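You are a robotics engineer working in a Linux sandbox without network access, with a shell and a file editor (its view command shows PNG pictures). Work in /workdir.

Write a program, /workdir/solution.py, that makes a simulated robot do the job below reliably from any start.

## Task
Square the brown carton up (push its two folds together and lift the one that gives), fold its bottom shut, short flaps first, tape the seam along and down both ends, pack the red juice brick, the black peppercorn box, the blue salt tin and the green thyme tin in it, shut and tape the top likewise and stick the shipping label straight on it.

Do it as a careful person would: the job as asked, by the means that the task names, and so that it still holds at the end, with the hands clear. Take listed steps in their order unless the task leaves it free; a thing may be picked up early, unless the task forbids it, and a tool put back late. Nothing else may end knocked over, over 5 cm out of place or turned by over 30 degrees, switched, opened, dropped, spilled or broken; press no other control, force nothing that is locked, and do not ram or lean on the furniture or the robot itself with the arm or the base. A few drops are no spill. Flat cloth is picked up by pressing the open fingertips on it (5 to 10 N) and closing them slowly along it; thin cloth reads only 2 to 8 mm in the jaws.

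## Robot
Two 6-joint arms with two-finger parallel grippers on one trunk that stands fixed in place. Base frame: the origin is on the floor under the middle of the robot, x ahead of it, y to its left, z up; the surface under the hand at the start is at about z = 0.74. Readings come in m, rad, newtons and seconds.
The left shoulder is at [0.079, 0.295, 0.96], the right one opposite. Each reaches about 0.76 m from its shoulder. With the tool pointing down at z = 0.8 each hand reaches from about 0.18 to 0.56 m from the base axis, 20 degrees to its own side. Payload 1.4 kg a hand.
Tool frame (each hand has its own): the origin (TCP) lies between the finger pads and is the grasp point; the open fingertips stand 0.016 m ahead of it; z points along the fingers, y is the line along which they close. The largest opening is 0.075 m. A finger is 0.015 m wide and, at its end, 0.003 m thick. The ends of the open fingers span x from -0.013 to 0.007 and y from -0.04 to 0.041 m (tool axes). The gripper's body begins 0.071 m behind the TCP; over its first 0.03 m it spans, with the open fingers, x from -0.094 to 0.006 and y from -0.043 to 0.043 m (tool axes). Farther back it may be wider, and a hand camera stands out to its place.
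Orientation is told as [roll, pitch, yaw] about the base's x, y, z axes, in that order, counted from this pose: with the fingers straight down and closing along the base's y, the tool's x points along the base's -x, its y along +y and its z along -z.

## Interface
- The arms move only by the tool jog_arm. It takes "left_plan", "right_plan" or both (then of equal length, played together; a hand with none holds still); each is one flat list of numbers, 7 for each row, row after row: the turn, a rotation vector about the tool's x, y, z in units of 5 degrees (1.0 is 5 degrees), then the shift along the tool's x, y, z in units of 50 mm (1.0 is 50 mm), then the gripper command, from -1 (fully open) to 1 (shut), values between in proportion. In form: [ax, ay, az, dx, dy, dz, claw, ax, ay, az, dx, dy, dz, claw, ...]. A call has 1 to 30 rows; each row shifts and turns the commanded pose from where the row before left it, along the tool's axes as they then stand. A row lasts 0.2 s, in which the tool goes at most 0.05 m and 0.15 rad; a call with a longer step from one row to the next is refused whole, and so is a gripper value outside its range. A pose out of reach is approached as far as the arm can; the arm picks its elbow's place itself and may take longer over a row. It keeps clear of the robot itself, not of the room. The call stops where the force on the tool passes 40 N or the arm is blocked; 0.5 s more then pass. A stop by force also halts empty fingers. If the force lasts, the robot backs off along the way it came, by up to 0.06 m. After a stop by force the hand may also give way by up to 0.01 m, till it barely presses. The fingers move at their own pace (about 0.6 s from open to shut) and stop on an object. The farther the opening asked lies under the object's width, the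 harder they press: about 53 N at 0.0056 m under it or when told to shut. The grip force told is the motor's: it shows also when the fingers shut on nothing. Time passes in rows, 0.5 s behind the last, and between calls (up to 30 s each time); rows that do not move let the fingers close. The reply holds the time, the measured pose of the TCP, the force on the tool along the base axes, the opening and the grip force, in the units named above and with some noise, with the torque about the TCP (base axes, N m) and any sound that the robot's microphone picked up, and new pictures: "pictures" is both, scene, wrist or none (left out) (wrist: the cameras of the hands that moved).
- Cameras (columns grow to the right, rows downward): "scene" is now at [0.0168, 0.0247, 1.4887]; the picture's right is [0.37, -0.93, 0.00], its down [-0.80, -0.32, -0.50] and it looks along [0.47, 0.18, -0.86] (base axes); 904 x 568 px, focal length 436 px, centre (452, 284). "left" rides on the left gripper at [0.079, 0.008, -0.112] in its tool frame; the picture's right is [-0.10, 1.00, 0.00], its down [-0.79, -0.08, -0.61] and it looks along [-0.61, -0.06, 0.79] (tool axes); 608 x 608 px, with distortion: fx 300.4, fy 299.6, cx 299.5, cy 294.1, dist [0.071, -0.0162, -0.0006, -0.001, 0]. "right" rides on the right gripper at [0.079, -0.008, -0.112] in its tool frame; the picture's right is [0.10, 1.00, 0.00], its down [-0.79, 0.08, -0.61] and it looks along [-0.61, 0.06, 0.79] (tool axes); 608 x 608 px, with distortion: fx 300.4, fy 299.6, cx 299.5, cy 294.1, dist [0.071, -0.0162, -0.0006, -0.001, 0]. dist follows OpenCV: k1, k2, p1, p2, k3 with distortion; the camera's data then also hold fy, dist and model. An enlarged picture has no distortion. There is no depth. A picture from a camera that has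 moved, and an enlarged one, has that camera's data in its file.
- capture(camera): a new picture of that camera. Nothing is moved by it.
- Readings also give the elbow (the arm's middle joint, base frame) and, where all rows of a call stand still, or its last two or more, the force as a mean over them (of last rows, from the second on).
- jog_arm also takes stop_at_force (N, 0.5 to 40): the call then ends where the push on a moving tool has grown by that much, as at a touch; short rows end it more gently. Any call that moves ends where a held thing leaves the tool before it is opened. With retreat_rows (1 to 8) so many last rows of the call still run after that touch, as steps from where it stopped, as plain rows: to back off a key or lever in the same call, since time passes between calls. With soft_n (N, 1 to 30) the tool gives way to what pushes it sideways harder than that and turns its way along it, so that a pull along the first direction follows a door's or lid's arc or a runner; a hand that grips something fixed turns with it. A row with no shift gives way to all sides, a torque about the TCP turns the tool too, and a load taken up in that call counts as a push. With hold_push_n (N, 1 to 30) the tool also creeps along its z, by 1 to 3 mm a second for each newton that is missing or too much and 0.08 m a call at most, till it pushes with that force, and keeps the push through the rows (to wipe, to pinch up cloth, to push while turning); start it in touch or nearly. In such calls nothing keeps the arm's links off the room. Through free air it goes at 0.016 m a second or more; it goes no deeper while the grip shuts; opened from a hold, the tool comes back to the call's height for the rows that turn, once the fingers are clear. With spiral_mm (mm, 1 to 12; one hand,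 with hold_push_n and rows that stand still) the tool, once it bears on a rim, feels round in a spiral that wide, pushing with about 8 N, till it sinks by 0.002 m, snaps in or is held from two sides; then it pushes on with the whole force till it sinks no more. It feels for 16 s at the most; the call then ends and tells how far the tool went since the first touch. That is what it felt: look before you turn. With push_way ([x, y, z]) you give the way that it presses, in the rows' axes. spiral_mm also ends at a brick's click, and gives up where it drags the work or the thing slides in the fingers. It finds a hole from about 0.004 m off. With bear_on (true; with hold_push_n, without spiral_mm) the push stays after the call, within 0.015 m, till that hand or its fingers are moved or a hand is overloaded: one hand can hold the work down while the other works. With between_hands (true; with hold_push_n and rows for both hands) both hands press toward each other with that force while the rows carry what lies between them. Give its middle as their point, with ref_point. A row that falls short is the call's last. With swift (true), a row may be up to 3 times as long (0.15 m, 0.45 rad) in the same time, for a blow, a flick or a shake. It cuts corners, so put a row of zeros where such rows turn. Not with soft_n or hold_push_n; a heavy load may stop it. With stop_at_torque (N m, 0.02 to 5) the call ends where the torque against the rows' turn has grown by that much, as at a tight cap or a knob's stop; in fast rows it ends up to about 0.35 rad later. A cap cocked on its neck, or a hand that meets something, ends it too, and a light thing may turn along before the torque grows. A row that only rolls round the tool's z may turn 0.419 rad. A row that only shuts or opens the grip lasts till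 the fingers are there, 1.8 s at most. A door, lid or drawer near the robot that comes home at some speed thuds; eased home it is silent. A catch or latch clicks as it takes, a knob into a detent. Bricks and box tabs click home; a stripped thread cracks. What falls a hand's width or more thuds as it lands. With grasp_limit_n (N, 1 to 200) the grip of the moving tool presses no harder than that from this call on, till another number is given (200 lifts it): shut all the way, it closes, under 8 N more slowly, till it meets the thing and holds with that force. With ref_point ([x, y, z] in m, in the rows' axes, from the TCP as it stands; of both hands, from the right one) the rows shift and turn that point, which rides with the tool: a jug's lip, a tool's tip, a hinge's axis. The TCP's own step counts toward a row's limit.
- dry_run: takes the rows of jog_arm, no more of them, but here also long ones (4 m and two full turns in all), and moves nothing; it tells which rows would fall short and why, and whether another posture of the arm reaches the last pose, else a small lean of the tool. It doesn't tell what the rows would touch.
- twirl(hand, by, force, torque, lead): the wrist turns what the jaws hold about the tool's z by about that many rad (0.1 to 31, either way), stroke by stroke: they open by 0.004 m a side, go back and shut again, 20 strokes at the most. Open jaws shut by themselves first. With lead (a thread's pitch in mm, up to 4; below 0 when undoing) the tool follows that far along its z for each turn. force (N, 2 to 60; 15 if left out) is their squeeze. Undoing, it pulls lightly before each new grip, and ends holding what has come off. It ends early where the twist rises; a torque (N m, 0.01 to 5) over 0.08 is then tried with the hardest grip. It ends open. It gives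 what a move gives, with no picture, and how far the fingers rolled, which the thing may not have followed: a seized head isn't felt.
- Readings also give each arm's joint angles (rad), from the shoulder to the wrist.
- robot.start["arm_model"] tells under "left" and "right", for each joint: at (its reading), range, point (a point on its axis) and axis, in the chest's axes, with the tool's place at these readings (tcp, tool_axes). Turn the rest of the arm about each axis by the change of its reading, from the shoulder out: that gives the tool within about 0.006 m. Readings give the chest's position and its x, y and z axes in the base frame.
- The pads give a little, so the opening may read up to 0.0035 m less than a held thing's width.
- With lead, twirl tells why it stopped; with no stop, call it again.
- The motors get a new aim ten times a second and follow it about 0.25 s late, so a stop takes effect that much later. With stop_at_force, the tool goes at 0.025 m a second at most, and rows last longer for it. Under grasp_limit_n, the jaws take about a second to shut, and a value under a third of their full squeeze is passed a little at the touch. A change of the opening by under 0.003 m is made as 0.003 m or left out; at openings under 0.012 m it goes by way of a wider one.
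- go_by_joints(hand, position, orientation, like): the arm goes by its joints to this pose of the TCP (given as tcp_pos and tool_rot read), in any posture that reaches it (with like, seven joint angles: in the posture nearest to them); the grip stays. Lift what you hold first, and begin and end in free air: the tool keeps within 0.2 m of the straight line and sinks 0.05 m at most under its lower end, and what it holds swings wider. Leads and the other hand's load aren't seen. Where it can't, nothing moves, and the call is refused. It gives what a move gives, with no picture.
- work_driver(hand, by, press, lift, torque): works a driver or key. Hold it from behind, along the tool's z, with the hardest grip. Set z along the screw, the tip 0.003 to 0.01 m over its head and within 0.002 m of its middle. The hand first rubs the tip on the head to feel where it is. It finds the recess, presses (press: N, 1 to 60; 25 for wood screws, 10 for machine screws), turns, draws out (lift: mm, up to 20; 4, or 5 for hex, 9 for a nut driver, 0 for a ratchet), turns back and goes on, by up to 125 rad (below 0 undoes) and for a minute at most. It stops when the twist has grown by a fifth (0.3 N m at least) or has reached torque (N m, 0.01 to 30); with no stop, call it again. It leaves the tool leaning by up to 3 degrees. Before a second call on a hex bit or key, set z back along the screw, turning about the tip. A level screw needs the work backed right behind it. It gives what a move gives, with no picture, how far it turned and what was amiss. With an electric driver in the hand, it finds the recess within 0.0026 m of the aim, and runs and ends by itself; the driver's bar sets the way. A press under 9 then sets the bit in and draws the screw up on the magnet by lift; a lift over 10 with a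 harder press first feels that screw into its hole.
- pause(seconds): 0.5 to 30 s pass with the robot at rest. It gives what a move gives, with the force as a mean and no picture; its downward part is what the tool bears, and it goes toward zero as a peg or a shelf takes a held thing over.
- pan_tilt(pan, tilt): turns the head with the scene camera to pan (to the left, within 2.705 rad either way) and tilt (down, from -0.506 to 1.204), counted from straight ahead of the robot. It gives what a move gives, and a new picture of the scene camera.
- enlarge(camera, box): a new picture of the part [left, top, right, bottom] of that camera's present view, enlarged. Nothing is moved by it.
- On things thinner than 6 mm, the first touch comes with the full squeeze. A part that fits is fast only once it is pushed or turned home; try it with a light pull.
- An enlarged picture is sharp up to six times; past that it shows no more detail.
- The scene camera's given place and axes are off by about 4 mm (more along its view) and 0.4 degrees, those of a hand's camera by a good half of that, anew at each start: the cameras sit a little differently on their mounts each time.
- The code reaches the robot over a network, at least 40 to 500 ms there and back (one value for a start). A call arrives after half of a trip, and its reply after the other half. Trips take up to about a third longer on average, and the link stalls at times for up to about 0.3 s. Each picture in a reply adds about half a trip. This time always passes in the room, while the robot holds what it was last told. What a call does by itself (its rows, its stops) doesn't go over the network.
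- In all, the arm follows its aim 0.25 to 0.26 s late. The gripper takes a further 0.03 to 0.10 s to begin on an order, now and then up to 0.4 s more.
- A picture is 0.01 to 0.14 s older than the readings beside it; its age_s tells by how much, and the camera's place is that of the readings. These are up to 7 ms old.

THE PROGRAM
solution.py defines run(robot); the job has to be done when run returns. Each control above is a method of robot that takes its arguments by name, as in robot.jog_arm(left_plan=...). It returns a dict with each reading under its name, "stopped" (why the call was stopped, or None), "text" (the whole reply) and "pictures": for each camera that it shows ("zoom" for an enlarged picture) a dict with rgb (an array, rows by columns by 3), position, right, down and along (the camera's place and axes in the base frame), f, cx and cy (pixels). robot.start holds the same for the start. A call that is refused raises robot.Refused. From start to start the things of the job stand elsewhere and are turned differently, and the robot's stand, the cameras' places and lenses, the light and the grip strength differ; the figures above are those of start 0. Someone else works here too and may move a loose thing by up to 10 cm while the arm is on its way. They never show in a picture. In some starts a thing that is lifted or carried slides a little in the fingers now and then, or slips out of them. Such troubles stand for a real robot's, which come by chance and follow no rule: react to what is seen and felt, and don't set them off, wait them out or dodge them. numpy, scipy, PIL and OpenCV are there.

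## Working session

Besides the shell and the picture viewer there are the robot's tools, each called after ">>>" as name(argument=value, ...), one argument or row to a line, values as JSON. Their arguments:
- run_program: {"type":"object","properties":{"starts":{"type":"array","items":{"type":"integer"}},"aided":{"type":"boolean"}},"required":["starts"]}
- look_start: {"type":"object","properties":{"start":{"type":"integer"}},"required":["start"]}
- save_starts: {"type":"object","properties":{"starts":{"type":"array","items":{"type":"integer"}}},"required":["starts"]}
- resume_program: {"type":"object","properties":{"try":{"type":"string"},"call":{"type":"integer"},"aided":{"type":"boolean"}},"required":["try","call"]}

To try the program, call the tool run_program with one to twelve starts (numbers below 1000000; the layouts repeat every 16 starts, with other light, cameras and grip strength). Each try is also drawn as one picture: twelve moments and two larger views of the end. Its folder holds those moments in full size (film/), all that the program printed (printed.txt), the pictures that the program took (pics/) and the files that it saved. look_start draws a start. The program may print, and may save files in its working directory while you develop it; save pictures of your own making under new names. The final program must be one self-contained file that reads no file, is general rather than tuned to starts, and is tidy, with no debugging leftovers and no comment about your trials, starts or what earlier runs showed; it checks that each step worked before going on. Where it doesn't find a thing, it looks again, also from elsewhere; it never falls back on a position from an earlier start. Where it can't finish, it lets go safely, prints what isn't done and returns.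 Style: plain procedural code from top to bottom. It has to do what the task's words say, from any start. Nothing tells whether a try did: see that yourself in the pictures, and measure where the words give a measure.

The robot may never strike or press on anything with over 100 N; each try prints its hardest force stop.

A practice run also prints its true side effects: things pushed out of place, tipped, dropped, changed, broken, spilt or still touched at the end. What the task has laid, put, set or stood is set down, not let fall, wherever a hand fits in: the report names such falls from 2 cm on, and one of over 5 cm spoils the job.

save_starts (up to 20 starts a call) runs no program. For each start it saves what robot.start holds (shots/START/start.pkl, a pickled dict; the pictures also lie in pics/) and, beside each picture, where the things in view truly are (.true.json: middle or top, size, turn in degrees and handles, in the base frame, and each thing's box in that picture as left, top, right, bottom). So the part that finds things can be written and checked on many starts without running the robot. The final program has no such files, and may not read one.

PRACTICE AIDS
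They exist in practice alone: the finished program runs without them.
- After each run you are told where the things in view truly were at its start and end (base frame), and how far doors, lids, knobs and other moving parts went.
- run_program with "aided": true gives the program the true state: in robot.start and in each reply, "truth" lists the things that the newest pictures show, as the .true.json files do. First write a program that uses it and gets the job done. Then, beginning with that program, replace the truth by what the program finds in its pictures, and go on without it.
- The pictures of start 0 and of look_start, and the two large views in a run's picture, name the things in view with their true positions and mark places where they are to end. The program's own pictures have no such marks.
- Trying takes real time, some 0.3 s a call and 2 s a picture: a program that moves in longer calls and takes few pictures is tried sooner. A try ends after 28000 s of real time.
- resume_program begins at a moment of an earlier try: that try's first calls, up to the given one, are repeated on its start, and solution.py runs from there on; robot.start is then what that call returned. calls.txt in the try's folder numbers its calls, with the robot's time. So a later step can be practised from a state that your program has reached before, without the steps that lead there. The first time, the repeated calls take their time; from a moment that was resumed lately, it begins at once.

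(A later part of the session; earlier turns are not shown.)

```bash
cd /workdir && cat src/a_arm.py
```

```text
import itertools
import re
import cv2
import numpy as np
from scipy.spatial.transform import Rotation
HANDS = ('left', 'right')
OTHER = {'left': 'right', 'right': 'left'}
TABLE = 0.74
D = np.pi / 180
S = {}
class Failed(Exception): pass
def V(*a): return np.array(a, float)
X, Y, Z = np.eye(3)
DOWN = np.diag([-1., 1., -1.])
def norm(v): return np.linalg.norm(v, axis=-1)
def unit(v): return np.asarray(v, float) / norm(v)[..., None]
def expm(w): return cv2.Rodrigues(np.asarray(w, float))[0]
def logm(R): return Rotation.from_matrix(R).as_rotvec()
def rx(a): return expm(X * a)
def ry(a): return expm(Y * a)
def rz(a): return expm(Z * a)
def wrap(a): return (a + np.pi) % (2 * np.pi) - np.pi
def heading(v): return np.arctan2(v[1], v[0])
def level(a): return V(np.cos(a), np.sin(a), 0)
def axes(z, x):
    z = unit(z); x = unit(np.asarray(x, float) - np.dot(x, z) * z)
    return np.column_stack([x, np.cross(z, x), z])
def frame(R, p):
    T = np.eye(4); T[:3, :3] = R; T[:3, 3] = p
    return T
def inv(T): return frame(T[:3, :3].T, -T[:3, :3].T @ T[:3, 3])
def at(T, *p): return np.asarray(p[0] if len(p) == 1 else p, float) @ T[:3, :3].T + T[:3, 3]
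def shifted(T, d): return frame(T[:3, :3], T[:3, 3] + d)
def between(a, b, t): return frame(a[:3, :3] @ expm(logm(a[:3, :3].T @ b[:3, :3]) * t), a[:3, 3] + (b[:3, 3] - a[:3, 3]) * t)
# ---- the arms; a pose is the frame of the fingertips
BASE = {'left': V(0.06, 0.3, 0.96), 'right': V(0.06, -0.3, 0.96)}
UPPER, FORE, FORE_BEND, LINK = 0.264, np.hypot(0.245, 0.06), np.arctan2(0.06, 0.245), 0.074
TCP = V(0, 0, -0.016)
WRIST = V(-0.044, 0, -0.1823)
LOW = V(-2.58, -1.535, 0.035, -1.535, -1.535, -2.059)
HIGH = V(2.58, 2.059, 3.054, 1.535, 1.535, 2.059)
STIFF = V(80, 80, 80, 10, 10, 10)
SAG = 0.12
S['fix'] = {h: np.zeros(24) for h in HANDS}
def dot(a, b): return np.sum(a * b, -1)
def ideal_joints(hand, T):
    T = np.asarray(T); x, z = T[..., :3, 0], T[..., :3, 2]
    w = T[..., :3, 3] + T[..., :3, :3] @ WRIST - BASE[hand]
    turn = np.arctan2(w[..., 1], w[..., 0])
    out = np.stack([np.cos(turn), np.sin(turn), 0 * turn], -1)
    swing = np.arcsin(np.clip(dot(z, np.cross(Z, out)), -1, 1))
    dip = np.arctan2(-z[..., 2], dot(z, out))
    r, h = dot(w, out) - 0.02 - LINK * np.cos(dip), w[..., 2] + LINK * np.sin(dip)
    d = np.hypot(r, h)
    bend = np.arccos(np.clip((d * d - UPPER ** 2 - FORE ** 2) / (2 * UPPER * FORE), -1, 1))
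    shoulder = np.arctan2(r, h) - np.arctan2(FORE * np.sin(bend), UPPER + FORE * np.cos(bend))
    x0 = -np.sin(dip)[..., None] * out - np.cos(dip)[..., None] * Z
    q = np.stack([turn, shoulder, bend + FORE_BEND, wrap(dip + np.pi / 2 - shoulder - bend - FORE_BEND), swing, np.arctan2(dot(np.cross(x0, x), z), dot(x0, x))], -1)
    return q, d
def ideal_links(hand, q):
    q = np.asarray(q, float)[..., None]; c, s = np.cos, np.sin
    out = c(q[..., 0, :]) * X + s(q[..., 0, :]) * Y
    lean = lambda a: s(a) * out + c(a) * Z
    a = q[..., 1, :] + q[..., 2, :]; b = a + q[..., 3, :]
    shoulder = BASE[hand] + 0.02 * out
    elbow = shoulder + UPPER * lean(q[..., 1, :])
    f = elbow + FORE * lean(a - FORE_BEND); w = f + LINK * lean(b)
    z = lean(b) * c(q[..., 4, :]) + np.cross(Z, out) * s(q[..., 4, :]); x0 = lean(b + np.pi / 2)
    x = x0 * c(q[..., 5, :]) + np.cross(z, x0) * s(q[..., 5, :])
    T = np.zeros(q.shape[:-2] + (4, 4)); T[..., 3, 3] = 1
    T[..., :3, :3] = np.stack([x, np.cross(z, x), z], -1); T[..., :3, 3] = w - T[..., :3, :3] @ WRIST
    balls = [shoulder + (elbow - shoulder) * t for t in (0.5, 0.75, 1)] + [f - t * lean(a) for t in (0.22, 0.16, 0.11, 0.055, 0)] + [w - 0.062 * x0, (w + f) / 2 - 0.03 * x0]
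    return T, np.stack(balls, -2)
ARM_RADII = V(0.04, 0.04, 0.048, 0.048, 0.042, 0.038, 0.036, 0.04, 0.042, 0.03)
def nudge(x): return frame(expm(x[:3]), x[3:])
def slack(q, fix):
    """How far the joints truly stand from their readings: a fixed part and the sag under the arm's weight."""
    a = q[..., 1] + q[..., 2]; b = a + q[..., 3]
    wrist = 1.1 * np.sin(b); elbow = wrist + 4.4 * np.sin(a - FORE_BEND)
    load = np.stack([0 * a, elbow + 7.8 * np.sin(q[..., 1]), elbow, wrist, 0.43 * np.cos(b) * np.sin(q[..., 4]), 0 * a], -1)
    return fix[:6] + (SAG + fix[6:12]) * load / STIFF
def seat(hand, fix): return shifted(nudge(fix[12:18]), BASE[hand] - expm(fix[12:15]) @ BASE[hand])
def links(hand, q, fix=None):
    """True poses for joint readings, and the middles of the balls that cover the arm."""
    fix = S['fix'][hand] if fix is None else fix; q = np.asarray(q, float)
    T, arm = ideal_links(hand, q + slack(q, fix)); B = seat(hand, fix)
    return B @ T, at(B, arm)
def fk(hand, q): return links(hand, q)[0]
def ik(hand, T):
    """Joint readings for true poses, and how far (rad) they keep from the arm's limits."""
    q, d = ideal_joints(hand, inv(seat(hand, S['fix'][hand])) @ np.asarray(T)); q = q - slack(q - slack(q, S['fix'][hand]), S['fix'][hand])
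    return q, np.minimum(np.minimum(q - LOW, HIGH - q).min(-1), (UPPER + FORE - d) * 10)
FINGER = np.array([(0.002, 0.001, -0.003, 0.003), (-0.008, 0.001, -0.003, 0.003), (0.001, 0.002, -0.016, 0.004), (-0.014, 0.002, -0.016, 0.004), (0, 0.003, -0.031, 0.005), (-0.022, 0.003, -0.031, 0.005),
                   (-0.002, 0.007, -0.051, 0.008), (-0.02, 0.007, -0.051, 0.008), (-0.038, 0.007, -0.051, 0.008), (-0.006, 0.014, -0.076, 0.014), (-0.04, 0.014, -0.076, 0.014), (-0.078, 0.012, -0.079, 0.013)])
PALM = np.array([(-0.044, 0, -0.182, 0.033), (-0.044, 0, -0.146, 0.031), (0.085, 0, -0.138, 0.02), (0.055, 0, -0.143, 0.013), (0.033, 0, -0.145, 0.012), (0.01, 0, -0.147, 0.012)]
                + [(x, y, -0.103, 0.017) for x in (-0.078, -0.044, -0.01) for y in (-0.028, 0, 0.028)])
def hand_balls(width, held=None):
    one = FINGER + V(0, width / 2, 0, 0)
    return np.vstack([np.stack([one, one * V(1, -1, 1, 1)], 1).reshape(-1, 4), PALM] + ([] if held is None else [held]))
def balls(hand, q, width=None):
    T, arm = links(hand, q)
    b = hand_balls(S['width'][hand] if width is None else width, S['held'][hand])
    return np.concatenate([b[:, :3] @ np.swapaxes(T[..., :3, :3], -1, -2) + T[..., None, :3, 3], arm], -2), np.r_[b[:, 3], ARM_RADII]
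def box(T, *size): return T, V(*size) / 2
def box_gap(b, P):
    d = np.abs((P - b[0][..., None, :3, 3]) @ b[0][..., :3, :3]) - b[1]
    return norm(np.maximum(d, 0)) + np.minimum(d.max(-1), 0)
def gap(hand, q, width=None, touch=(), skip=(), tips=16, other=None, carton=None):
    """The least room (m) round the arm. The fingertips may touch the things in touch; those in skip don't count."""
    P, r = balls(hand, q, width); least = np.full(P.shape[:-2], 1.0)
    for name, boxes in {**S['things'], **({'carton': carton} if carton else {})}.items():
        if name in skip: continue
        k = tips if name in touch else 0
        for b in boxes: least = np.minimum(least, (box_gap(b, P[..., k:, :]) - r[k:]).min(-1))
    if 'arm' not in skip:
        O, o = balls(OTHER[hand], np.reshape([joints(OTHER[hand]), S['aim'][OTHER[hand]]] if other is None else other, (-1, 6))); O, o = O.reshape(-1, 3), np.tile(o, len(O))
        d2 = dot(P, P)[..., None] + dot(O, O) - 2 * P @ O.T
        least = np.minimum(least, (np.sqrt(np.maximum(d2, 0)) - r[:, None] - o).min((-1, -2)) - 0.005)
    n = len(r) - len(ARM_RADII)
    own = norm(P[..., :n, None, :] - np.concatenate([P[..., n:n + 3, :], np.broadcast_to(BASE[hand], P[..., :1, :].shape)], -2)[..., None, :, :]) - r[:n, None] - 0.05
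    return np.minimum(least, own.min((-1, -2)))
def jacobian(hand, q, point=V(0, 0, 0)):
    T = fk(hand, q + 1e-4 * np.vstack([np.zeros(6), np.eye(6)]))
    p = T[:, :3, 3] + T[:, :3, :3] @ point
    return np.hstack([p[1:] - p[0], logm(T[1:, :3, :3] @ T[0, :3, :3].T)]).T / 1e-4
def give(hand, q, force, point=V(0, 0, 0)):
    """How far the soft joints yield while the hand pushes with this force."""
    return jacobian(hand, q, point)[:3].T @ force / STIFF
def droop(hand, Q):
    """How far the joints yield under what the hand holds."""
    return np.array([give(hand, q, *S['load'][hand]) if S['load'][hand] else 0 * q for q in Q])
def felt(hand, point=V(0, 0, 0)):
    q = joints(hand)
    return np.linalg.lstsq(jacobian(hand, q, point)[:3].T / STIFF[:, None], S['aim'][hand] - q, rcond=None)[0]
# ---- calls
def reading(hand):
    r = S['last']; R = Rotation.from_euler('xyz', r[hand + '_tool_rot']).as_matrix() @ DOWN
    return frame(R, r[hand + '_tcp_pos'] - R @ TCP)
def pose(hand): return fk(hand, joints(hand))
def tip(hand): return pose(hand)[:3, 3]
def joints(hand): return ideal_joints(hand, reading(hand))[0]
def opening(hand): return S['last'][hand + '_opening']
def begin(robot):
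    S.update(robot=robot, last=robot.start, n=0, heard='', adrift=set(), held={h: None for h in HANDS}, load={h: None for h in HANDS}, rng=np.random.default_rng(0), head=np.zeros(6), at={}, kind={})
    S['mount'] = {h: inv(reading(h)) @ camera_frame(robot.start['pictures'][h]) for h in HANDS if h in robot.start['pictures']}; S['size'] = 904, 568
    S['aim'], S['sent'] = [{h: joints(h) for h in HANDS} for _ in range(2)]
    S['width'] = {h: min(opening(h), 0.075) for h in HANDS}
    S['things'] = {'table': [box(frame(np.eye(3), (0.5, 0, TABLE - 0.1)), 3, 3, 0.2)], 'plate': [box(frame(np.eye(3), (0, 0, 0.87)), 0.314, 0.82, 0.05)],
                   'mast': [box(frame(np.eye(3), (-0.04, 0, 1.25)), 0.08, 0.08, 0.7)]}
def call(name, **kw):
    r = getattr(S['robot'], name)(**kw); S['n'] += 1
    if 'left_tcp_pos' in r: S['last'] = r
    S['heard'] += ' '.join(re.findall('heard:(.*)', r['text']))
    truth()  # dev
    return r
def note(hand, sent): S['sent'][hand] = sent; S['aim'][hand] = sent - droop(hand, [sent - droop(hand, [sent])[0]])[0]
def play(ways, speed=0.24, widths=None, rest=0, **kw):
    """Send the arms' aims through lists of joint angles of equal length."""
    S['width'].update(widths or {})
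    ways = {h: np.vstack([S['sent'][h], np.clip(w + droop(h, w), LOW + V(0, 0, 0.4, 0, 0, 0) + 0.02, HIGH - 0.02)]) for h, w in ways.items()}
    n = len(next(iter(ways.values()))); fine = np.linspace(0, n - 1, 8 * n - 7)
    along = lambda w, t: np.stack([np.interp(t, np.arange(n), c) for c in w.T], -1)
    cost = np.full(len(fine) - 1, 1e-6)
    for h, w in ways.items():
        Q = along(w, fine); T = fk(h, Q)
        turn = norm(logm(np.swapaxes(T[:-1, :3, :3], 1, 2) @ T[1:, :3, :3]))
        cost = np.max([cost, norm(np.diff(T[:, :3, 3] + T[:, :3, :3] @ TCP, axis=0)) / 0.2 / speed, turn / min(0.14, speed * 1.2), np.abs(np.diff(Q, axis=0)).max(1) / 0.2], 0)
    total = np.r_[0, np.cumsum(cost)]
    times = np.r_[np.interp(np.linspace(0, total[-1], int(np.ceil(total[-1] * 1.03)) + 1), total, fine), [n - 1] * rest]
    ways = {h: along(w, times) for h, w in ways.items()}
    for i in range(0, len(times) - 1, 30):
        plans = {}
        for h, w in ways.items():
            T = ideal_links(h, w[i:i + 31])[0] @ frame(np.eye(3), TCP); step = np.linalg.inv(T[:-1]) @ T[1:]
            claw = np.full(len(step), np.clip(1 - S['width'][h] / 0.0375, -1, 1))
            plans[h + '_plan'] = np.column_stack([logm(step[:, :3, :3]) / (5 * D), step[:, :3, 3] / 0.05, claw]).ravel().tolist()
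        r = call('jog_arm', **plans, **kw)
        for h, w in ways.items(): note(h, w[i:i + 31][-1])
        extra = [l for l in r['text'].split('\n') if not l.startswith(('t:', 'left_', 'right_', 'chest', 'head', 'stops so far', 'left joints', 'right joints'))]
        P('#%d t=%.1f' % (S['n'], r['t']), ' | '.join('%s p=%s F=%s o=%.4f' % (h[0], tip(h), np.round(felt(h), 1), opening(h)) for h in ways), *extra)
        if r['stopped'] or 'out of reach' in r['text']:
            P('!!', r['stopped'])
            bearing = {h: [S['aim'][h]] for h in HANDS if h not in ways and norm(felt(h)) > 3}
            for h in HANDS if r['stopped'] else ways: note(h, joints(h)); S['adrift'].add(h)
            P('   ft', *[S['last'][h + '_ft_force'] for h in HANDS])  # dev
            if 'left the tool' in r['text'] and all(S['held'][h] is None for h in ways):
                row = min(i + int(re.search(r'row (\d+)', r['stopped'])[1]), len(times) - 1)
                if bearing: play(bearing)
                return play({h: w[row:] for h, w in ways.items()}, speed, **kw)
            raise Failed(r['stopped'] or 'out of reach')
    return r
def line(hand, poses, start=None, step=0.012):
    """Joint angles along straight lines through the poses."""
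    way, a = [], fk(hand, S['aim'][hand]) if start is None else start
    for b in poses:
        n = int(max(norm(b[:3, 3] - a[:3, 3]) / step, norm(logm(a[:3, :3].T @ b[:3, :3])) / 0.08)) + 1
        way += [between(a, b, (k + 1) / n) for k in range(n)]; a = b
    q, m = ik(hand, way)
    if m.min() < 0: P('UNREACHABLE', hand, q[m.argmin()], m.min())
    return q
def go(hand, *poses, speed=0.1, width=None, **kw):
    return play({hand: line(hand, poses)}, speed, None if width is None else {hand: width}, **kw)
def jaws(hand, width, **kw): return play({hand: [S['aim'][hand]]}, widths={hand: width}, **kw)
def bear(hand, T, force=0 * Z, point=0 * Z):
    """The aims with which the hand stands at these poses while it pushes with these forces."""
    q = ik(hand, np.reshape(T, (-1, 4, 4)))[0]
    return [a + give(hand, a, f, point) for a, f in zip(q, np.broadcast_to(force, (len(q), 3)))]
def push(hand, T, force, speed=0.06, point=0 * Z, **kw): return play({hand: bear(hand, T, force, point)}, speed, **kw)
def servo(hand, T, times=2, speed=0.06, limit=15):
    """Go to a pose, making up for what the joints lag, with no more than this force."""
    goal = ik(hand, T)[0]; off = S['aim'][hand] - joints(hand)
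    for i in range(times):
        if i: off = S['aim'][hand] - goal + 0.9 * (goal - joints(hand))
        force = norm(np.linalg.lstsq(jacobian(hand, goal)[:3].T / STIFF[:, None], off, rcond=None)[0])
        play({hand: [goal + off * min(1, limit / (force + 1e-9))]}, speed)
def route(hand, a, b, room=0.025, **kw):
    """A free way through joint space from a to b; near its ends it may be as tight as they are."""
    ends = gap(hand, np.array([a, b]), **kw); rng = S['rng']
    def free(u, v):
        Q = np.linspace(u, v, int(np.abs(u - v).max() / 0.04) + 2)
        need = np.minimum(room, np.minimum(ends[0] - 0.002 + 0.05 * norm(Q - a), ends[1] - 0.002 + 0.05 * norm(Q - b)))
        return (gap(hand, Q, **kw) >= need).all()
    if free(a, b): return [b]
    trees = [[(a, None)], [(b, None)]]
    def trace(node): return [] if node is None else trace(node[1]) + [node[0]]
    for k in range(3000):
        one, two = trees[k % 2], trees[1 - k % 2]
        goal = np.clip(a + (b - a) * rng.random() + rng.normal(size=6) * rng.choice([0.2, 0.5, 1.0]) + V(0, -0.2, 0, 0, 0, 0), LOW + V(0.1, 0.8, 0.7, 0.1, 0.3, 0.1), HIGH - V(0.1, 0.1, 0.3, 0.1, 0.3, 0.1))
        near = min(one, key=lambda n: norm(n[0] - goal)); q = near[0] + (goal - near[0]) * min(1, 0.5 / norm(goal - near[0]))
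        if not free(near[0], q): continue
        one.append((q, near)); meet = min(two, key=lambda n: norm(n[0] - q))
        if free(q, meet[0]):
            way = trace(one[-1]) + trace(meet)[::-1]; way = way[::-1] if k % 2 else way
            for _ in range(30):
                way = [p for u, v in zip(way, way[1:]) for p in ([u, (u + v) / 2] if len(way) < 6 else [u])] + [b]
                i, j = sorted(rng.choice(len(way), 2, replace=False))
                if j > i + 1 and free(way[i], way[j]): way = way[:i + 1] + way[j:]
            return way[1:]
    raise Failed('no free way for the %s hand' % hand)
def travel(hand, goal, width=None, speed=0.24, **kw):
    q = ik(hand, goal)[0] if np.ndim(goal) == 2 else goal
    wide = max(S['width'][hand], width or 0) if width is None or norm(q - S['aim'][hand]) < 0.8 else width
    play({hand: route(hand, S['aim'][hand], q, width=wide, **kw)}, speed, None if width is None else {hand: width})
    if hand in S['adrift']:
        T = ideal_links(hand, S['sent'][hand])[0]; S['adrift'].remove(hand)
        r = call('go_by_joints', hand=hand, position=at(T, TCP).tolist(), orientation=Rotation.from_matrix(T[:3, :3] @ DOWN).as_euler('xyz').tolist())
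        P('sync', hand, np.round(felt(hand), 1), r['t'], r['text'][:150])  # dev
def ways(make, *ranges):
    """The lists of poses that make gives for all settings, and a small price for those that come later in their ranges."""
    index = list(itertools.product(*[range(len(r)) for r in ranges]))
    WHICH.append([[r[i] for r, i in zip(ranges, k)] for k in index])  # dev
    return np.array([make(*[r[i] for r, i in zip(ranges, k)]) for k in index]), np.sum(index, 1) * 3e-4, WHICH[-1]
def pick(hand, T, options, enough=0.02, **kw):
    """The best of these ways, laid into the frame T, and its room and reach as a share of enough."""
    poses = T @ options[0]; q, m = ik(hand, poses)
    score = np.minimum(m.min(1) * 0.1, (1.5 - np.abs(np.diff(q, axis=1)).max((1, 2), initial=0)) * 0.1); ok = score > 0
    if ok.any(): score[ok] = np.minimum(score[ok], gap(hand, q[ok], **kw).min(1))
    score = np.minimum(score, enough) - ~ok; k = (score - options[1]).argmax()
    if not S.get('quiet'): P('  chose', hand, options[2][k], round(score[k], 4), why(hand, poses[k], enough, **kw))  # dev
    return poses[k], score[k] / enough
def tool(lean, toward, camera, *p):
    """A pose with the fingers tilted from straight down toward a heading, and the camera so far round from that heading, in degrees."""
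    return frame(aim_axes(lean * D, toward * D, (toward + camera) * D), p[0] if len(p) == 1 else p)
def place(x, y, turn): return frame(rz(turn), V(x, y, TABLE))
GRID = np.array(list(itertools.product(np.linspace(-1, 1, 7), np.linspace(-1, 1, 5), [0])))
def clearance(boxes, skip=()):
    """The least room between these boards and the other things."""
    P = np.vstack([at(T, GRID * half) for T, half in boxes])
    return min(box_gap(b, P).min() for name, others in S['things'].items() if name not in ('table', 'carton', *skip) for b in others)
def inside(P):
    """How far these points keep from the table's edges."""
    return (TOP[1][:2] - np.abs(at(inv(S['at']['table']), P)[..., :2])).min()
def search(rate, choices, prices):
    """The choice with the best rating less its price; a rating is 1 at most."""
    best = -np.inf, None; S['quiet'] = True
    for k in np.argsort(prices):
        if 1 - prices[k] <= best[0]: break
        worst = 1
        for r in rate(choices[k]):
            worst = min(worst, r)
            if worst - prices[k] <= best[0]: break
        else: best = worst - prices[k], choices[k], worst
    S['quiet'] = False; P('  search', np.round(best[2], 2), 'price %.2f' % (best[2] - best[0]))
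    return best[1:]
def aim_axes(lean, toward, camera):
    """Fingers tilted by lean from straight down toward a heading, with the camera on the side of another heading."""
    return expm(level(toward - np.pi / 2) * lean) @ rz(camera + np.pi) @ DOWN
```

```bash
cd /workdir && cat src/b_see.py
```

```text
# ---- pictures
CORNERS = np.array(list(itertools.product((-1, 1), repeat=3)), float)
CYLINDER = np.array([level(a * D) + z * Z for a in range(0, 360, 20) for z in (-1, 1)])
HUES = {'white': V(0, 0, 0.2), 'grey': V(-0.9, 0, 1.2), 'red': V(0.18, -0.24, 0), 'green': V(-0.16, 0.38, -0.32), 'blue': V(-0.36, 0, 0.28)}
def solids(boxes, form=CORNERS): return [(T, form * half) for T, half in boxes]
def camera_frame(p): return frame(Rotation.from_matrix(np.column_stack([p['right'], p['down'], p['along']])).as_matrix(), p['position'])
def picture(p):
    """A picture freed of distortion, with its camera's frame and matrix."""
    M = np.array([[p['f'], 0, p['cx']], [0, p.get('fy', p['f']), p['cy']], [0, 0, 1]]); rgb = np.asarray(p['rgb'], np.uint8)
    if 'dist' in p: rgb = cv2.undistort(rgb, M, np.array(p['dist'], float))
    return {'rgb': rgb.astype(np.float32), 'T': camera_frame(p), 'M': M, 'hidden': np.zeros(rgb.shape[:2], np.uint8)}
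def pixel(pic, P, T=None):
    p = at(inv(pic['T'] if T is None else T), P) @ pic['M'].T
    return p[..., :2] / np.maximum(p[..., 2:], 1e-3)
def sample(image, uv, border=0):
    uv = np.asarray(np.clip(uv, -1e4, 1e4), np.float32); flat = uv.reshape(len(uv), -1, 2)
    return cv2.remap(image, flat[..., 0], flat[..., 1], cv2.INTER_LINEAR, borderValue=border).reshape(uv.shape[:-1] + image.shape[2:])
def paint(pic, bodies):
    """The mask of what these convex bodies cover."""
    mask = np.zeros(pic['hidden'].shape, np.uint8)
    for T, points in bodies:
        P = at(T, points); P = P[at(inv(pic['T']), P)[:, 2] > 0.01]
        if len(P): cv2.fillConvexPoly(mask, cv2.convexHull(np.clip(pixel(pic, P) * 8, -1e5, 1e5).astype(np.int32)), 1, shift=3)
    return mask
def hide(pic, P, r):
    """Mark what these balls hide."""
    for c, radius in zip(at(inv(pic['T']), P), r):
        if c[2] < 0.3 * norm(c) or norm(c) < 1.05 * radius: continue
        rim = (c + CYLINDER[::2, :2] @ axes(c, Y)[:, :2].T * radius / np.sqrt(1 - radius ** 2 / dot(c, c))) @ pic['M'].T
        if rim[:, 2].min() > 0.002: cv2.fillConvexPoly(pic['hidden'], (rim[:, :2] / rim[:, 2:]).astype(np.int32), 1)
def view(camera, p):
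    """A picture with its camera's corrected place, and what the robot itself hides in it."""
    pic = picture(p); pic['told'] = pic['T']
    if camera == 'scene': pic['T'] = pic['T'] @ nudge(S['head'])
    else:
        pic['q'] = joints(camera); pic['T'] = pose(camera) @ inv(reading(camera)) @ pic['T'] @ nudge(S['fix'][camera][18:])
        pic['hidden'][max(0, int(p['cy'] + 0.42 * p['f'])):] = 1
    for hand in HANDS:
        P, r = balls(hand, joints(hand), opening(hand)); n = 24 if hand == camera else None
        hide(pic, P[:n], r[:n] + (0.003 if hand == camera else 0.008))
        if hand != camera: hide(pic, BASE[hand] + np.outer((-0.04, 0.02, 0.08), Z), [0.055] * 3)
    for T, half in S['things']['plate']: pic['hidden'] |= paint(pic, [(T, GRID * (half + 0.004) + z * half * Z) for z in (-1, 1)])
    pic['hidden'][:5] = pic['hidden'][-5:] = pic['hidden'][:, :5] = pic['hidden'][:, -5:] = 1
    return pic
def look(camera): return view(camera, call('capture', camera=camera)['pictures'][camera])
def turn_head(pan, tilt=1.0):
    pic = view('scene', call('pan_tilt', pan=pan, tilt=tilt)['pictures']['scene']); S['eye'] = {k: pic[k] for k in ('T', 'M')}
    return pic
def close_up(point, half):
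    """A picture from the head, enlarged to this many metres round the point."""
    size = V(*S['size']); r = half * S['eye']['M'][0, 0] / norm(point - S['eye']['T'][:3, 3]); r = size * min(r / size[1], 0.5)
    u = np.clip(pixel(S['eye'], point), r, size - r)
    return view('scene', call('enlarge', camera='scene', box=[int(a) for a in np.r_[u - r, u + r]])['pictures']['zoom'])
def tone(pic, name):
    """How strongly each pixel shows this colour; the print on the items is filled in."""
    if name not in pic:
        c = cv2.GaussianBlur(pic['rgb'], (0, 0), 0.8) + 10; size = int(0.006 * pic['M'][0, 0] / (pic['T'][2, 3] - TABLE)) * 2 + 1
        image = np.float32(-0.2 * np.log(c.max(-1)) if name == 'black' else c @ V(1, 0, -1) / c.sum(-1) if name == 'brown' else np.log(c) @ HUES[name])
        pic[name] = image if name in ('brown', 'white', 'grey') else cv2.morphologyEx(image, cv2.MORPH_CLOSE, cv2.getStructuringElement(cv2.MORPH_ELLIPSE, (size, size)))
    return pic[name]
def outline(pic, bodies, step=4):
    """Points on the bodies' common outline: whose they are, where on it, the outward direction in the picture, and their pixels."""
    whose, local, normal, uv = [], [], [], []
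    for k, (T, points) in enumerate(bodies):
        c = pixel(pic, at(T, points)); ring = cv2.convexHull(c.astype(np.float32), returnPoints=False)[:, 0]
        for i, j in zip(ring, np.roll(ring, -1)):
            n = min(int(norm(c[j] - c[i]) / step + 0.5), 150)
            if not n: continue
            p = points[i] + (points[j] - points[i]) * ((np.arange(n) + 0.5) / n)[:, None]
            whose += [k] * n; local.append(p); uv.append(pixel(pic, at(T, p))); normal += [unit((c[j] - c[i])[::-1] * (1, -1))] * n
    if not whose: return np.zeros(0, int), np.zeros((0, 3)), np.zeros((0, 2)), np.zeros((0, 2))
    whose, local, normal, uv = np.array(whose), np.vstack(local), np.array(normal), np.vstack(uv)
    mask = paint(pic, bodies).astype(np.float32)
    free = (sample(mask, uv + 2 * normal) + sample(mask, uv + 6 * normal) < 0.3) & (sample(mask, uv - 4 * normal) > 0.5)
    return whose[free], local[free], normal[free], uv[free]
def edges(pic, image, uv, normal, reach):
    """Where, along each normal, the image steps down; by how much; and whether that line is in plain view."""
    w = max(2, reach // 4); t = np.arange(-reach - w, reach + w + 1.0)
    lines = uv[:, None] + t[:, None] * normal[:, None]
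    run = np.cumsum(sample(image, lines), 1)
    fall = (2 * run[:, w:-w] - run[:, :-2 * w] - run[:, 2 * w:]) / w
    i = (fall * np.exp(-0.3 * (t[w:-w] / reach) ** 2))[:, 1:-1].argmax(1) + 1; k = np.arange(len(uv))
    a, b, c = fall[k, i - 1], fall[k, i], fall[k, i + 1]
    off = t[w + i] + 0.5 + np.clip(0.5 * (a - c) / np.minimum(a - 2 * b + c, -1e-6), -1, 1)
    return off, b, sample(pic['hidden'].astype(np.float32), lines, 1).max(1) < 0.5
def solve(misfit, x, spread, scale, times=3):
    """Robust least squares with a pull toward zero; spread is each unknown's likely size."""
    for _ in range(times):
        r = misfit(x); J = np.column_stack([misfit(x + 1e-3 * s * e) - r for s, e in zip(spread, np.eye(len(x)))]) / 1e-3
        w = 1 / (1 + (r / scale) ** 2) ** 2 / scale ** 2
        x = x - spread * np.linalg.solve(J.T @ (J * w[:, None]) + np.eye(len(x)), J.T @ (w * r) + x / spread)
    return x
def fit_outline(pics, colour, shape, x, spread, reaches, camera=lambda x, pic: pic['T']):
    """Fit the unknowns x so that the outline of the bodies shape(x) lies on the edges of this colour; gives the share of it that does."""
    for reach in reaches:
        seen, strength, bodies, count, whole = [], [], shape(x), 0, 0
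        for pic in pics:
            moved = dict(pic, T=camera(x, pic)); whose, local, normal, uv = outline(moved, bodies)
            if not len(uv): continue
            off, fall, clear = edges(pic, tone(pic, colour), uv, normal, reach); ok = clear & (fall > 0.03); count += clear.sum(); whole = max(whole, len(uv))
            seen.append((pic, whose[ok], local[ok], normal[ok], dot(uv[ok], normal[ok]) + off[ok])); strength += list(np.minimum(fall[ok] / 0.07, 1))
        if count < 12: return x, 0
        def misfit(x):
            T = np.array([b[0] for b in shape(x)])
            return np.concatenate([dot(pixel(pic, (T[k, :3, :3] @ p[..., None])[..., 0] + T[k, :3, 3], camera(x, pic)), n) - goal for pic, k, p, n, goal in seen])
        x = solve(misfit, x, spread, reach / 2.5)
    return x, dot(np.abs(misfit(x)) < reach / 2, strength) / max(count, 0.85 * whole)
def slid(T, x):
    """A frame turned about the upright through its origin by x[2], and shifted by x[0] and x[1]."""
    return frame(rz(x[2]) @ T[:3, :3], T[:3, 3] + V(x[0], x[1], 0))
def scan(pics, colour, plates, spots, turns, margin):
    """The few frames, at these spots and turns, in which this colour best steps down across the rims of these plates."""
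    rim = GRID[np.abs(GRID).max(1) > 0.99]; rim = np.vstack([rim, rim * np.where(np.abs(rim) < 1, 0.6, 1)])
    inner, outer = [np.vstack([at(T, rim * np.maximum(half + m, half / 4)) for T, half in plates]) for m in (-margin, margin)]
    score, seen = np.zeros((2, len(turns), len(spots)))
    for pic in pics:
        image = np.where(pic['hidden'], np.nan, cv2.GaussianBlur(tone(pic, colour), (0, 0), 1.5)).astype(np.float32)
        for k, turn in enumerate(turns):
            a, b = [sample(image, pixel(pic, spots[:, None] + P @ rz(turn).T), np.nan) for P in (inner, outer)]
            score[k] += np.nan_to_num(np.clip(a - b, -0.05, 0.3)).sum(1); seen[k] += np.isfinite(a - b).sum(1)
    best = []; score /= np.sqrt(seen + 1)
    for _ in range(3):
        k, i = np.unravel_index(score.argmax(), score.shape); best.append(frame(rz(turns[k]), spots[i])); score[:, norm(spots - spots[i]) < 5 * margin] = -1
    return best
def refine(pics, colour, bodies, T, slack):
    """The frame near T in which the outline of these bodies fits the pictures, and the share of it that does."""
    pixels = max(pic['M'][0, 0] / norm(pic['T'][:3, 3] - T[:3, 3]) for pic in pics); size = max(norm(at(B, points)).max() for B, points in bodies)
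    x, share = fit_outline(pics, colour, lambda x: [(slid(T, x) @ B, points) for B, points in bodies], np.zeros(3), V(slack, slack, slack / size) * 2, np.geomspace(max(slack * pixels, 6), max(0.004 * pixels, 4), 4).astype(int))
    return slid(T, x), share
def spread_over(T, half, step):
    """Points that cover this level rectangle."""
    return at(T, np.array(list(itertools.product(np.arange(-half[0], half[0], step), np.arange(-half[1], half[1], step), [0]))))
```

```bash
cd /workdir && cat src/c_find.py src/z_dev.py x20.py
```

```text
# ---- the things, and where they are
LENGTH, WIDTH, HEIGHT, FLAP, BOARD = 0.21, 0.15, 0.106, 0.0755, 0.0035
LABEL = V(0.114, 0.076)
ITEMS = {'red juice brick': V(0.085, 0.048, 0.036), 'blue salt tin': V(0.052, 0.052, 0.04), 'green thyme tin': V(0.046, 0.046, 0.038), 'black peppercorn box': V(0.068, 0.044, 0.03)}
def offset(*p): return frame(np.eye(3), p)
def panels(K, skew=np.pi / 2, flaps=np.zeros((2, 4))):
    """The carton's boards as boxes: 4 walls (front, left, back, right), their bottom flaps, their top flaps."""
    d = V(-np.cos(skew), np.sin(skew), 0) * WIDTH / 2
    ring = [-X * LENGTH / 2 - d, X * LENGTH / 2 - d, X * LENGTH / 2 + d, -X * LENGTH / 2 + d]
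    walls, lids = [], [[], []]
    for i in range(4):
        p, q = ring[i], ring[(i + 1) % 4]; u = unit(q - p); out = V(u[1], -u[0], 0); mid = (p + q + out * BOARD) / 2; h = HEIGHT / 2 - 0.004 * (i % 2)
        walls.append(box(K @ frame(np.transpose([u, Z, out]), mid), norm(q - p), 2 * h, BOARD))
        for end, up in enumerate((-1, 1)):
            c, s = np.cos(flaps[end][i]), np.sin(flaps[end][i]); v = c * up * Z - s * out
            lids[end].append(box(K @ frame(np.transpose([u, v, c * up * out + s * Z]), mid + up * h * Z + v * FLAP / 2), norm(q - p) - 0.006, FLAP, BOARD))
    return walls + lids[0] + lids[1]
def lying(C, skew):
    """The frame of the carton lying on its front wall. C is that wall's frame: x toward the top flaps, y toward the left fold."""
    R = C[:3, [1, 2, 0]]
    return frame(R, C[:3, 3] + BOARD * Z + R @ V(-np.cos(skew), np.sin(skew), 0) * WIDTH / 2)
def carton_boxes(): return panels(S['K'], S['skew'], S['flaps'])
def set_carton(K, skew, flaps):
    S.update(K=K, skew=skew, flaps=np.array(flaps, float)); S['things']['carton'] = carton_boxes()
TOP = box(offset(0, 0, -0.012), 0.7, 0.95, 0.024)
LEAFLET = box(frame(ry(-60 * D), (0.076, 0, 0.132)), 0.305, 0.42, 0.003)
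ROLL, HANDLE = box(offset(0.0345, 0.0075, 0), 0.108, 0.108, 0.048), box(offset(-0.089, -0.017, 0), 0.125, 0.019, 0.028)
SHEET = box(offset(0, -WIDTH / 2, 0.005), HEIGHT + 2 * FLAP, LENGTH + WIDTH, 0.01)
# For each kind: its colour, its height, its plates to scan for, its bodies, the turns to try, its obstacles.
KINDS = {'table': ('grey', 0, [TOP], solids([TOP]), np.arange(-60, 61, 2.5), [box(offset(0, 0, -0.1), 4, 4, 0.2), box(offset(0, 0.625, 0), 4, 0.3, 4), box(offset(0.5, 0, 0), 0.3, 4, 4), box(offset(0, -0.99, 0), 0.7, 1, 0.1)]),
         'leaflet': ('white', 0, [LEAFLET], solids([LEAFLET]), np.arange(-30, 31, 5), [LEAFLET, box(offset(0.14, 0, 0.08), 0.1, 0.42, 0.16)]),
         'label': ('white', 0.075, [box(np.eye(4), *LABEL, 0)], solids([box(np.eye(4), *LABEL, 0.0005)]), np.arange(-60, 61, 8), [box(offset(0.026, 0, -0.0375), 0.118, 0.12, 0.075), box(offset(-0.045, 0, 0), 0.024, 0.1, 0.004)]),
         'gun': ('brown', 0.029, [ROLL, HANDLE], solids([ROLL], CYLINDER) + solids([HANDLE]), np.arange(0, 360, 6),
                 [box(offset(0.0345, 0.0075, 0), 0.11, 0.11, 0.058), box(offset(0.12, -0.03, 0), 0.07, 0.065, 0.058), box(offset(-0.09, -0.017, 0), 0.13, 0.024, 0.034)]),
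         'carton': ('brown', 0, [SHEET], solids(panels(lying(np.eye(4), 2 * D), 2 * D)), np.arange(-90, 90, 4), [SHEET])}
def item_kinds(name):
    """The ways in which an item can rest on the table, the upright one first."""
    colour, size = name.split()[0], ITEMS[name]; round_ = name.endswith('tin')
    for R in (np.eye(3), rx(90 * D), ry(90 * D))[:3 - round_]:
        whole = box(np.eye(4), *np.abs(R @ size)); turns = [0] if round_ and R[2, 2] > 0.5 else np.arange(0, 180, 15)
        yield colour, whole[1][2], [whole], solids([box(frame(R, 0 * Z), *size)], CYLINDER if round_ else CORNERS), np.array(turns), [whole]
def set_thing(name, T, kind=None):
    S['at'][name] = T; S['kind'][name] = kind = kind or S['kind'][name]; S['things'][name] = [(T @ B, half) for B, half in kind[5]]
def slots_show(pics, C):
    """How dark the slots between the flat carton's flaps are, if it lies in this frame."""
    lines = at(C, np.array([[(x * side, LENGTH / 2 - WIDTH + y, 0.012) for y in np.arange(-0.012, 0.0121, 0.001)] for x in np.arange(0.065, 0.12, 0.005) for side in (1, -1)]))
    light = np.vstack([sample(np.where(pic['hidden'], np.nan, tone(pic, 'white')), pixel(pic, lines), np.nan) for pic in pics])
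    return np.nansum(np.median(light, 1) - light.min(1)) / max(np.isfinite(light).all(1).sum(), 1)
def without_others(name, pics):
    """These pictures with the other things hidden that stand up from the table."""
    others = [b for n in S['at'] if n not in (name, 'table') for b in solids(S['things'][n])]
    return [dict(pic, hidden=pic['hidden'] | paint(pic, others)) for pic in pics]
def kinds(name): return list(item_kinds(name)) if name in ITEMS else [KINDS[name]]
def likely(kind, pics, T, half):
    """The few frames in this rectangle where a thing of this kind is most likely to be, and how far off they may be."""
    colour, height, plates, _, turns, _ = kind; margin = np.clip(max(half[1] for _, half in plates) / 8, 0.009, 0.02)
    return scan(pics, colour, plates, spread_over(frame(T[:3, :3], V(*T[:2, 3], TABLE + height)), half, margin), turns * D + heading(T[:3, 0]), margin), 1.3 * margin
def find(name, pics, T, half):
    """Search this rectangle for a thing: its frame, the share of its outline that is seen to fit, and its kind."""
    best = None, 0, None; pics = without_others(name, pics); half_turn = frame(rz(np.pi), -WIDTH * Y)
    for kind in kinds(name):
        frames, slack = likely(kind, pics, T, half)
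        for G in frames + [G @ half_turn for G in frames if name == 'carton']:
            G, share = refine(pics, kind[0], kind[3], G, slack)
            if share > best[1] + 0.1 * (kind is not best[2]) and (name != 'carton' or slots_show(pics, G) > slots_show(pics, G @ half_turn)): best = G, share, kind
    return best
def views(hand, point, near, far, count=100000):
    """Free postures in which the hand's camera sees this point from between these distances."""
    Q = S['rng'].uniform(LOW + V(0.5, 0.7, 0.6, 0.1, 0.15, 0.1), HIGH - V(0.9, 0.6, 0.3, 0.1, 0.15, 0.1), (count, 6))
    T = fk(hand, Q) @ S['mount'][hand]; v = point - T[:, :3, 3]; d = norm(v); v = unit(v)
    ok = (d > near) & (d < far) & (dot(v, T[:, :3, 2]) > np.cos(22 * D)) & (v[:, 2] < -0.55) & (dot(v, T[:, :3, 1]) < 0.1)
    ok &= np.min([box_gap(S['things']['plate'][0], point - v * d[:, None] * t) for t in np.linspace(0.2, 1, 9)], 0) > 0.03; Q = Q[ok]
    return Q[gap(hand, Q) > 0.05]
def look_at(hand, point):
    """A picture of this point from a hand's camera, or none."""
    Q = views(hand, point, 0.25, 0.45)
    if not len(Q): return []
    travel(hand, Q[(norm(Q - S['aim'][hand]) * 0.1 + (fk(hand, Q) @ S['mount'][hand])[:, 2, 2]).argmin()], 0.075, room=0.04)
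    return [look(hand)]
def park(*hands):
    """Bring these hands, or both, out of the head's view of the table."""
    for hand in hands or HANDS:
        Q = np.array([(turn if hand == 'left' else -turn, back, 1.5, 1.25, 0, 0) for turn in (0.3, 0.15, 0, -0.15) for back in (-0.35, -0.55, -0.75)])
        q = Q[np.minimum(gap(hand, Q, skip=['arm']), 0.045).argmax() if 'table' in S['at'] else 7]
        if norm(q - S['aim'][hand]) > 0.05: travel(hand, q)
def looks(pics):
    """These pictures, then pictures with the head turned, then pictures of the table from the hands."""
    yield list(pics) or [look('scene')]
    park(); yield [turn_head(S['pan'] + turn, 1.1) for turn in (0.6, -0.6)] + [turn_head(S['pan'])]
    for hand, x, y in (('right', -0.15, -0.3), ('left', -0.2, 0.3), ('right', 0.1, -0.1), ('right', -0.2, 0), ('left', 0.1, 0.3)) * ('table' in S['at']):
        pics = look_at(hand, at(S['at']['table'], x, y, 0)); park(hand)
        if pics: yield pics
def middle_of(name):
    """The middle of a thing, and how far it reaches from there."""
    P = np.vstack([at(T, points) for T, points in solids(S['things'][name])]); middle = (P.min(0) + P.max(0)) / 2
    return middle, norm(P - middle).max()
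SEEN = {'table': 0.45, 'leaflet': 0.5, 'carton': 0.4, 'label': 0.7, 'gun': 0.75}
def hunt(name, pics=()):
    """Search for a thing all over the table; a small one is made sure of in a close-up."""
    T, half = (S['at']['table'], TOP[1]) if name != 'table' and 'table' in S['at'] else (place(0.45, -0.15, 0), V(0.35, 0.4))
    for pics in looks(pics):
        for G in likely(kinds(name)[0], without_others(name, pics), T, half)[0] if name in (*ITEMS, 'gun') and 'q' not in pics[0] else [None]:
            G, share, kind = find(name, pics, T, half) if G is None else find(name, [close_up(G[:3, 3], 0.1 if name in ITEMS else 0.18)], G, V(0.036, 0.036))
            P('  hunt', name, round(share, 2))  # dev
            if share > SEEN.get(name, 0.6):
                versus(name, G)  # dev
                return set_thing(name, G, kind)
    raise Failed('the %s is not to be seen' % name)
def check(name, pics, slack=0.012):
    """Fit a thing near its last place; gives whether it is still there."""
    colour, _, _, bodies, _, _ = S['kind'][name]; T, share = refine(without_others(name, pics), colour, bodies, S['at'][name], slack)
    if share > SEEN.get(name, 0.6): set_thing(name, T)
    versus(name, T, '%.2f' % share)  # dev
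    draw(pics[0], [[(T @ B, p) for B, p in bodies]], 'fit_%03d_%s.jpg' % (S['n'], name.split()[0]))  # dev
    return share > SEEN.get(name, 0.6)
def locate(name):
    """Measure closely where a thing is, and search for it if it is not at its last place."""
    for _ in range(3):
        middle, size = middle_of(name)
        if check(name, [close_up(middle, size + 0.03)]): return
        hand = min(HANDS, key=lambda hand: norm(middle - BASE[hand])); pics = look_at(hand, middle); park(hand)
        if pics and check(name, pics, 0.025): return
        hunt(name)
    raise Failed('the %s cannot be made out' % name)
def calibrate_head():
    """Learn how the head's camera sits on its mount, from pictures of the flat carton with the head turned several ways."""
    C = S['at']['carton']; middle = at(C, SHEET[0][:3, 3]); bodies = KINDS['carton'][3]; pics = []
    for turn, tilt in ((0.6, 1.0), (0, 0.75), (-0.6, 1.0), (0, 1.2)):
        turn_head(heading(middle) + turn, tilt); pics.append(close_up(middle, 0.2))
    spread = np.r_[[0.35 * D] * 3, 0.003, 0.003, 0.005, 0.02, 0.02, 0.1]
    x, share = fit_outline(pics, 'brown', lambda x: [(slid(C, x[6:]) @ B, points) for B, points in bodies], np.zeros(9), spread, (24, 12, 6, 4, 4), lambda x, pic: pic['told'] @ nudge(x[:6]))
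    if share > 0.5: S['head'] = x[:6]; set_thing('carton', slid(C, x[6:]))
    P('head', round(share, 2), np.round(x[:3] / D, 2), np.round(x[3:6] * 1e3, 1))  # dev
    turn_head(S['pan'])
    return share > 0.5
ARM_SPREAD = np.r_[V(1, 1, 1, 2.5, 2.5, 2.5) * D, [0.07] * 6, [0.6 * D] * 3, [0.006] * 3, [0.25 * D] * 3, [0.002] * 3]
def calibrate(hand, count=14):
    """Learn where the arm truly stands, from pictures of the flat carton that its camera takes in many postures."""
    C = S['at']['carton']; bodies = [(C @ B, points) for B, points in KINDS['carton'][3]]; mount = S['mount'][hand]
    Q = views(hand, at(C, SHEET[0][:3, 3]), 0.27, 0.42, 300000); stops, pics = list(Q[:1]), []
    while len(stops) < min(count, len(Q)): stops.append(Q[np.min([norm((Q - q) * V(2, 2, 2, 1, 1, 0.7)) for q in stops], 0).argmax()])
    while stops:
        travel(hand, stops.pop(np.argmin([norm(q - S['aim'][hand]) for q in stops])), 0.075, room=0.04); pics.append(look(hand))
    park(hand)
    x, share = fit_outline(pics, 'brown', lambda x: bodies, np.zeros(24), ARM_SPREAD, (40, 40, 24, 12, 6, 4), lambda x, pic: links(hand, pic['q'], x)[0] @ mount @ nudge(x[18:]))
    P('calibrated', hand, len(Q), round(share, 2), np.round(x[:6] / D, 1), np.round(x[6:12], 2), np.round(x[12:15] / D, 1), np.round(x[15:18] * 1e3))  # dev
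    if share > 0.5: S['fix'][hand] = x
    return share > 0.5
def survey():
    """Find the table and all that is on it, and learn the cameras' and the arms' errors."""
    S['pan'] = 0; S['things']['unseen'] = [box(offset(0, 0, TABLE), 3, 3, 0.08)]; park()
    hunt('carton', [turn_head(pan) for pan in (0.5, -0.6, 0)]); S['pan'] = heading(S['at']['carton'][:3, 3]) / 2
    if not any(calibrate_head() or hunt('carton') for _ in range(3)): raise Failed('the head does not agree with its camera')
    pics = [turn_head(S['pan'] + turn) for turn in (0.5, -0.5, 0)]
    for name in ('table', 'leaflet', 'label'): hunt(name, pics)
    for hand in HANDS:
        for attempt in range(3):
            locate('carton'); before = S['at']['carton']; good = calibrate(hand); locate('carton')
            if good and norm((S['at']['carton'] - before)[:3, 3]) < 0.005: break
        else: raise Failed('the %s arm does not agree with its camera' % hand)
    for name in ('gun', *ITEMS): hunt(name)
    del S['things']['unseen']
# ---- practice only
WHICH = []
def why(hand, poses, enough, skip=(), force=None, **kw):
    q, m = ik(hand, np.array(poses)); names = list(S['things']) + ['arm']; out = {'reach': (round(m.min(), 2), int(m.argmin()), np.round(q[m.argmin()], 1).tolist())} if m.min() < enough * 10 else {}
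    for n in names + ['self']:
        g = gap(hand, q, skip=[k for k in names if k != n or k in skip], **kw)
        if g.min() < enough: out[n] = (round(g.min(), 3), int(g.argmin()))
    return str(out).replace('np.float64', '')
TR = {}
def truth():
    T = {t['name'].replace('brown carton ', ''): t for t in S['last'].get('truth', [])}; TR.update(T)
    return T
def show(tag=''):
    T = truth(); c = T.get('brown carton')
    P('   T', tag, (c['centre'], c['yaw'], c['tilt']) if c else None, ' '.join('%s:%.0f' % (''.join(w[0] for w in n.split()), t['now']) for n, t in sorted(T.items()) if abs(t.get('now', 0)) > 2 and n not in ('back wall',)))
def true_frame(name): return frame(rz(TR[name]['yaw'] * D), TR[name]['centre'])
MARKS = {}
def mark(name):
    MARKS[name] = pickle.dumps(({k: v for k, v in S.items() if k not in ('robot', 'last')}, TR)); P('MARK', name, S['n'])
    pickle.dump(MARKS, open('marks.pkl', 'wb'))
def restore():
    import base64, zlib
    if 'STATE' not in globals(): return None
    s, t = pickle.loads(zlib.decompress(base64.b64decode(STATE[1]))); S.update(s); TR.update(t); S['sent'] = s.get('sent', dict(s['aim']))
    return STATE[0]
import pickle
np.set_printoptions(suppress=True, precision=4, linewidth=200)
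LOG = []
def P(*a):
    if not LOG: LOG.append(open('log.txt', 'w'))
    print(*a, file=LOG[0], flush=True)
def loc(C,tag):
    show(tag);P('      ',*['%s %s %s'%(h[0],np.round(at(inv(C),tip(h)),3),np.round(C[:3,:3].T@felt(h),1)) for h in HANDS])
def draw(pic,solids,name):
    im=np.ascontiguousarray(pic['rgb'].astype(np.uint8)[:,:,::-1]);im[pic['hidden']>0,0]=140
    for group in solids:
        for u in outline(pic,group)[3]: cv2.circle(im,tuple(int(a) for a in u),1,(255,255,0),-1)
    cv2.imwrite(name,im)
def report(tag,pic=None):
    T,h=S['things']['carton'][0];c=truth().get('brown carton')
    P('  ==',tag,'front wall err',c and np.round((T[:3,3]-c['centre'])*1e3),'K',np.round(S['K'][:3,3],3),'long axis %.1f skew %.1f'%(heading(S['K'][:3,0])/D,S['skew']/D),np.round(S['flaps']/D).astype(int).tolist());show()
    if pic is not None: draw(pic,[solids(carton_boxes())],'fit_%03d.jpg'%S['n'])
def versus(name,T,tag=''):
    t=TR.get({'gun': 'red tape gun', 'label': 'shipping label', 'carton': 'brown carton'}.get(name, name))
    e=t and wrap(heading(T[:3,0])-t['yaw']*D-np.pi/2*(name in ('label','carton')))
    P('  at',name.split()[0],tag,np.round(T[:3,3],3),round(heading(T[:3,0])/D),*(('err',np.round((T[:3,3]-t['centre'])*1e3).astype(int),0 if 'tin' in name else round((wrap(2*e)/2 if name in ITEMS else e)/D,1)) if t else ()))
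def run(robot):
    begin(robot);truth()
    try: survey();mark('surveyed')
    except Failed as e: P('FAILED',e)
    call('pan_tilt',pan=1.5,tilt=0)
```

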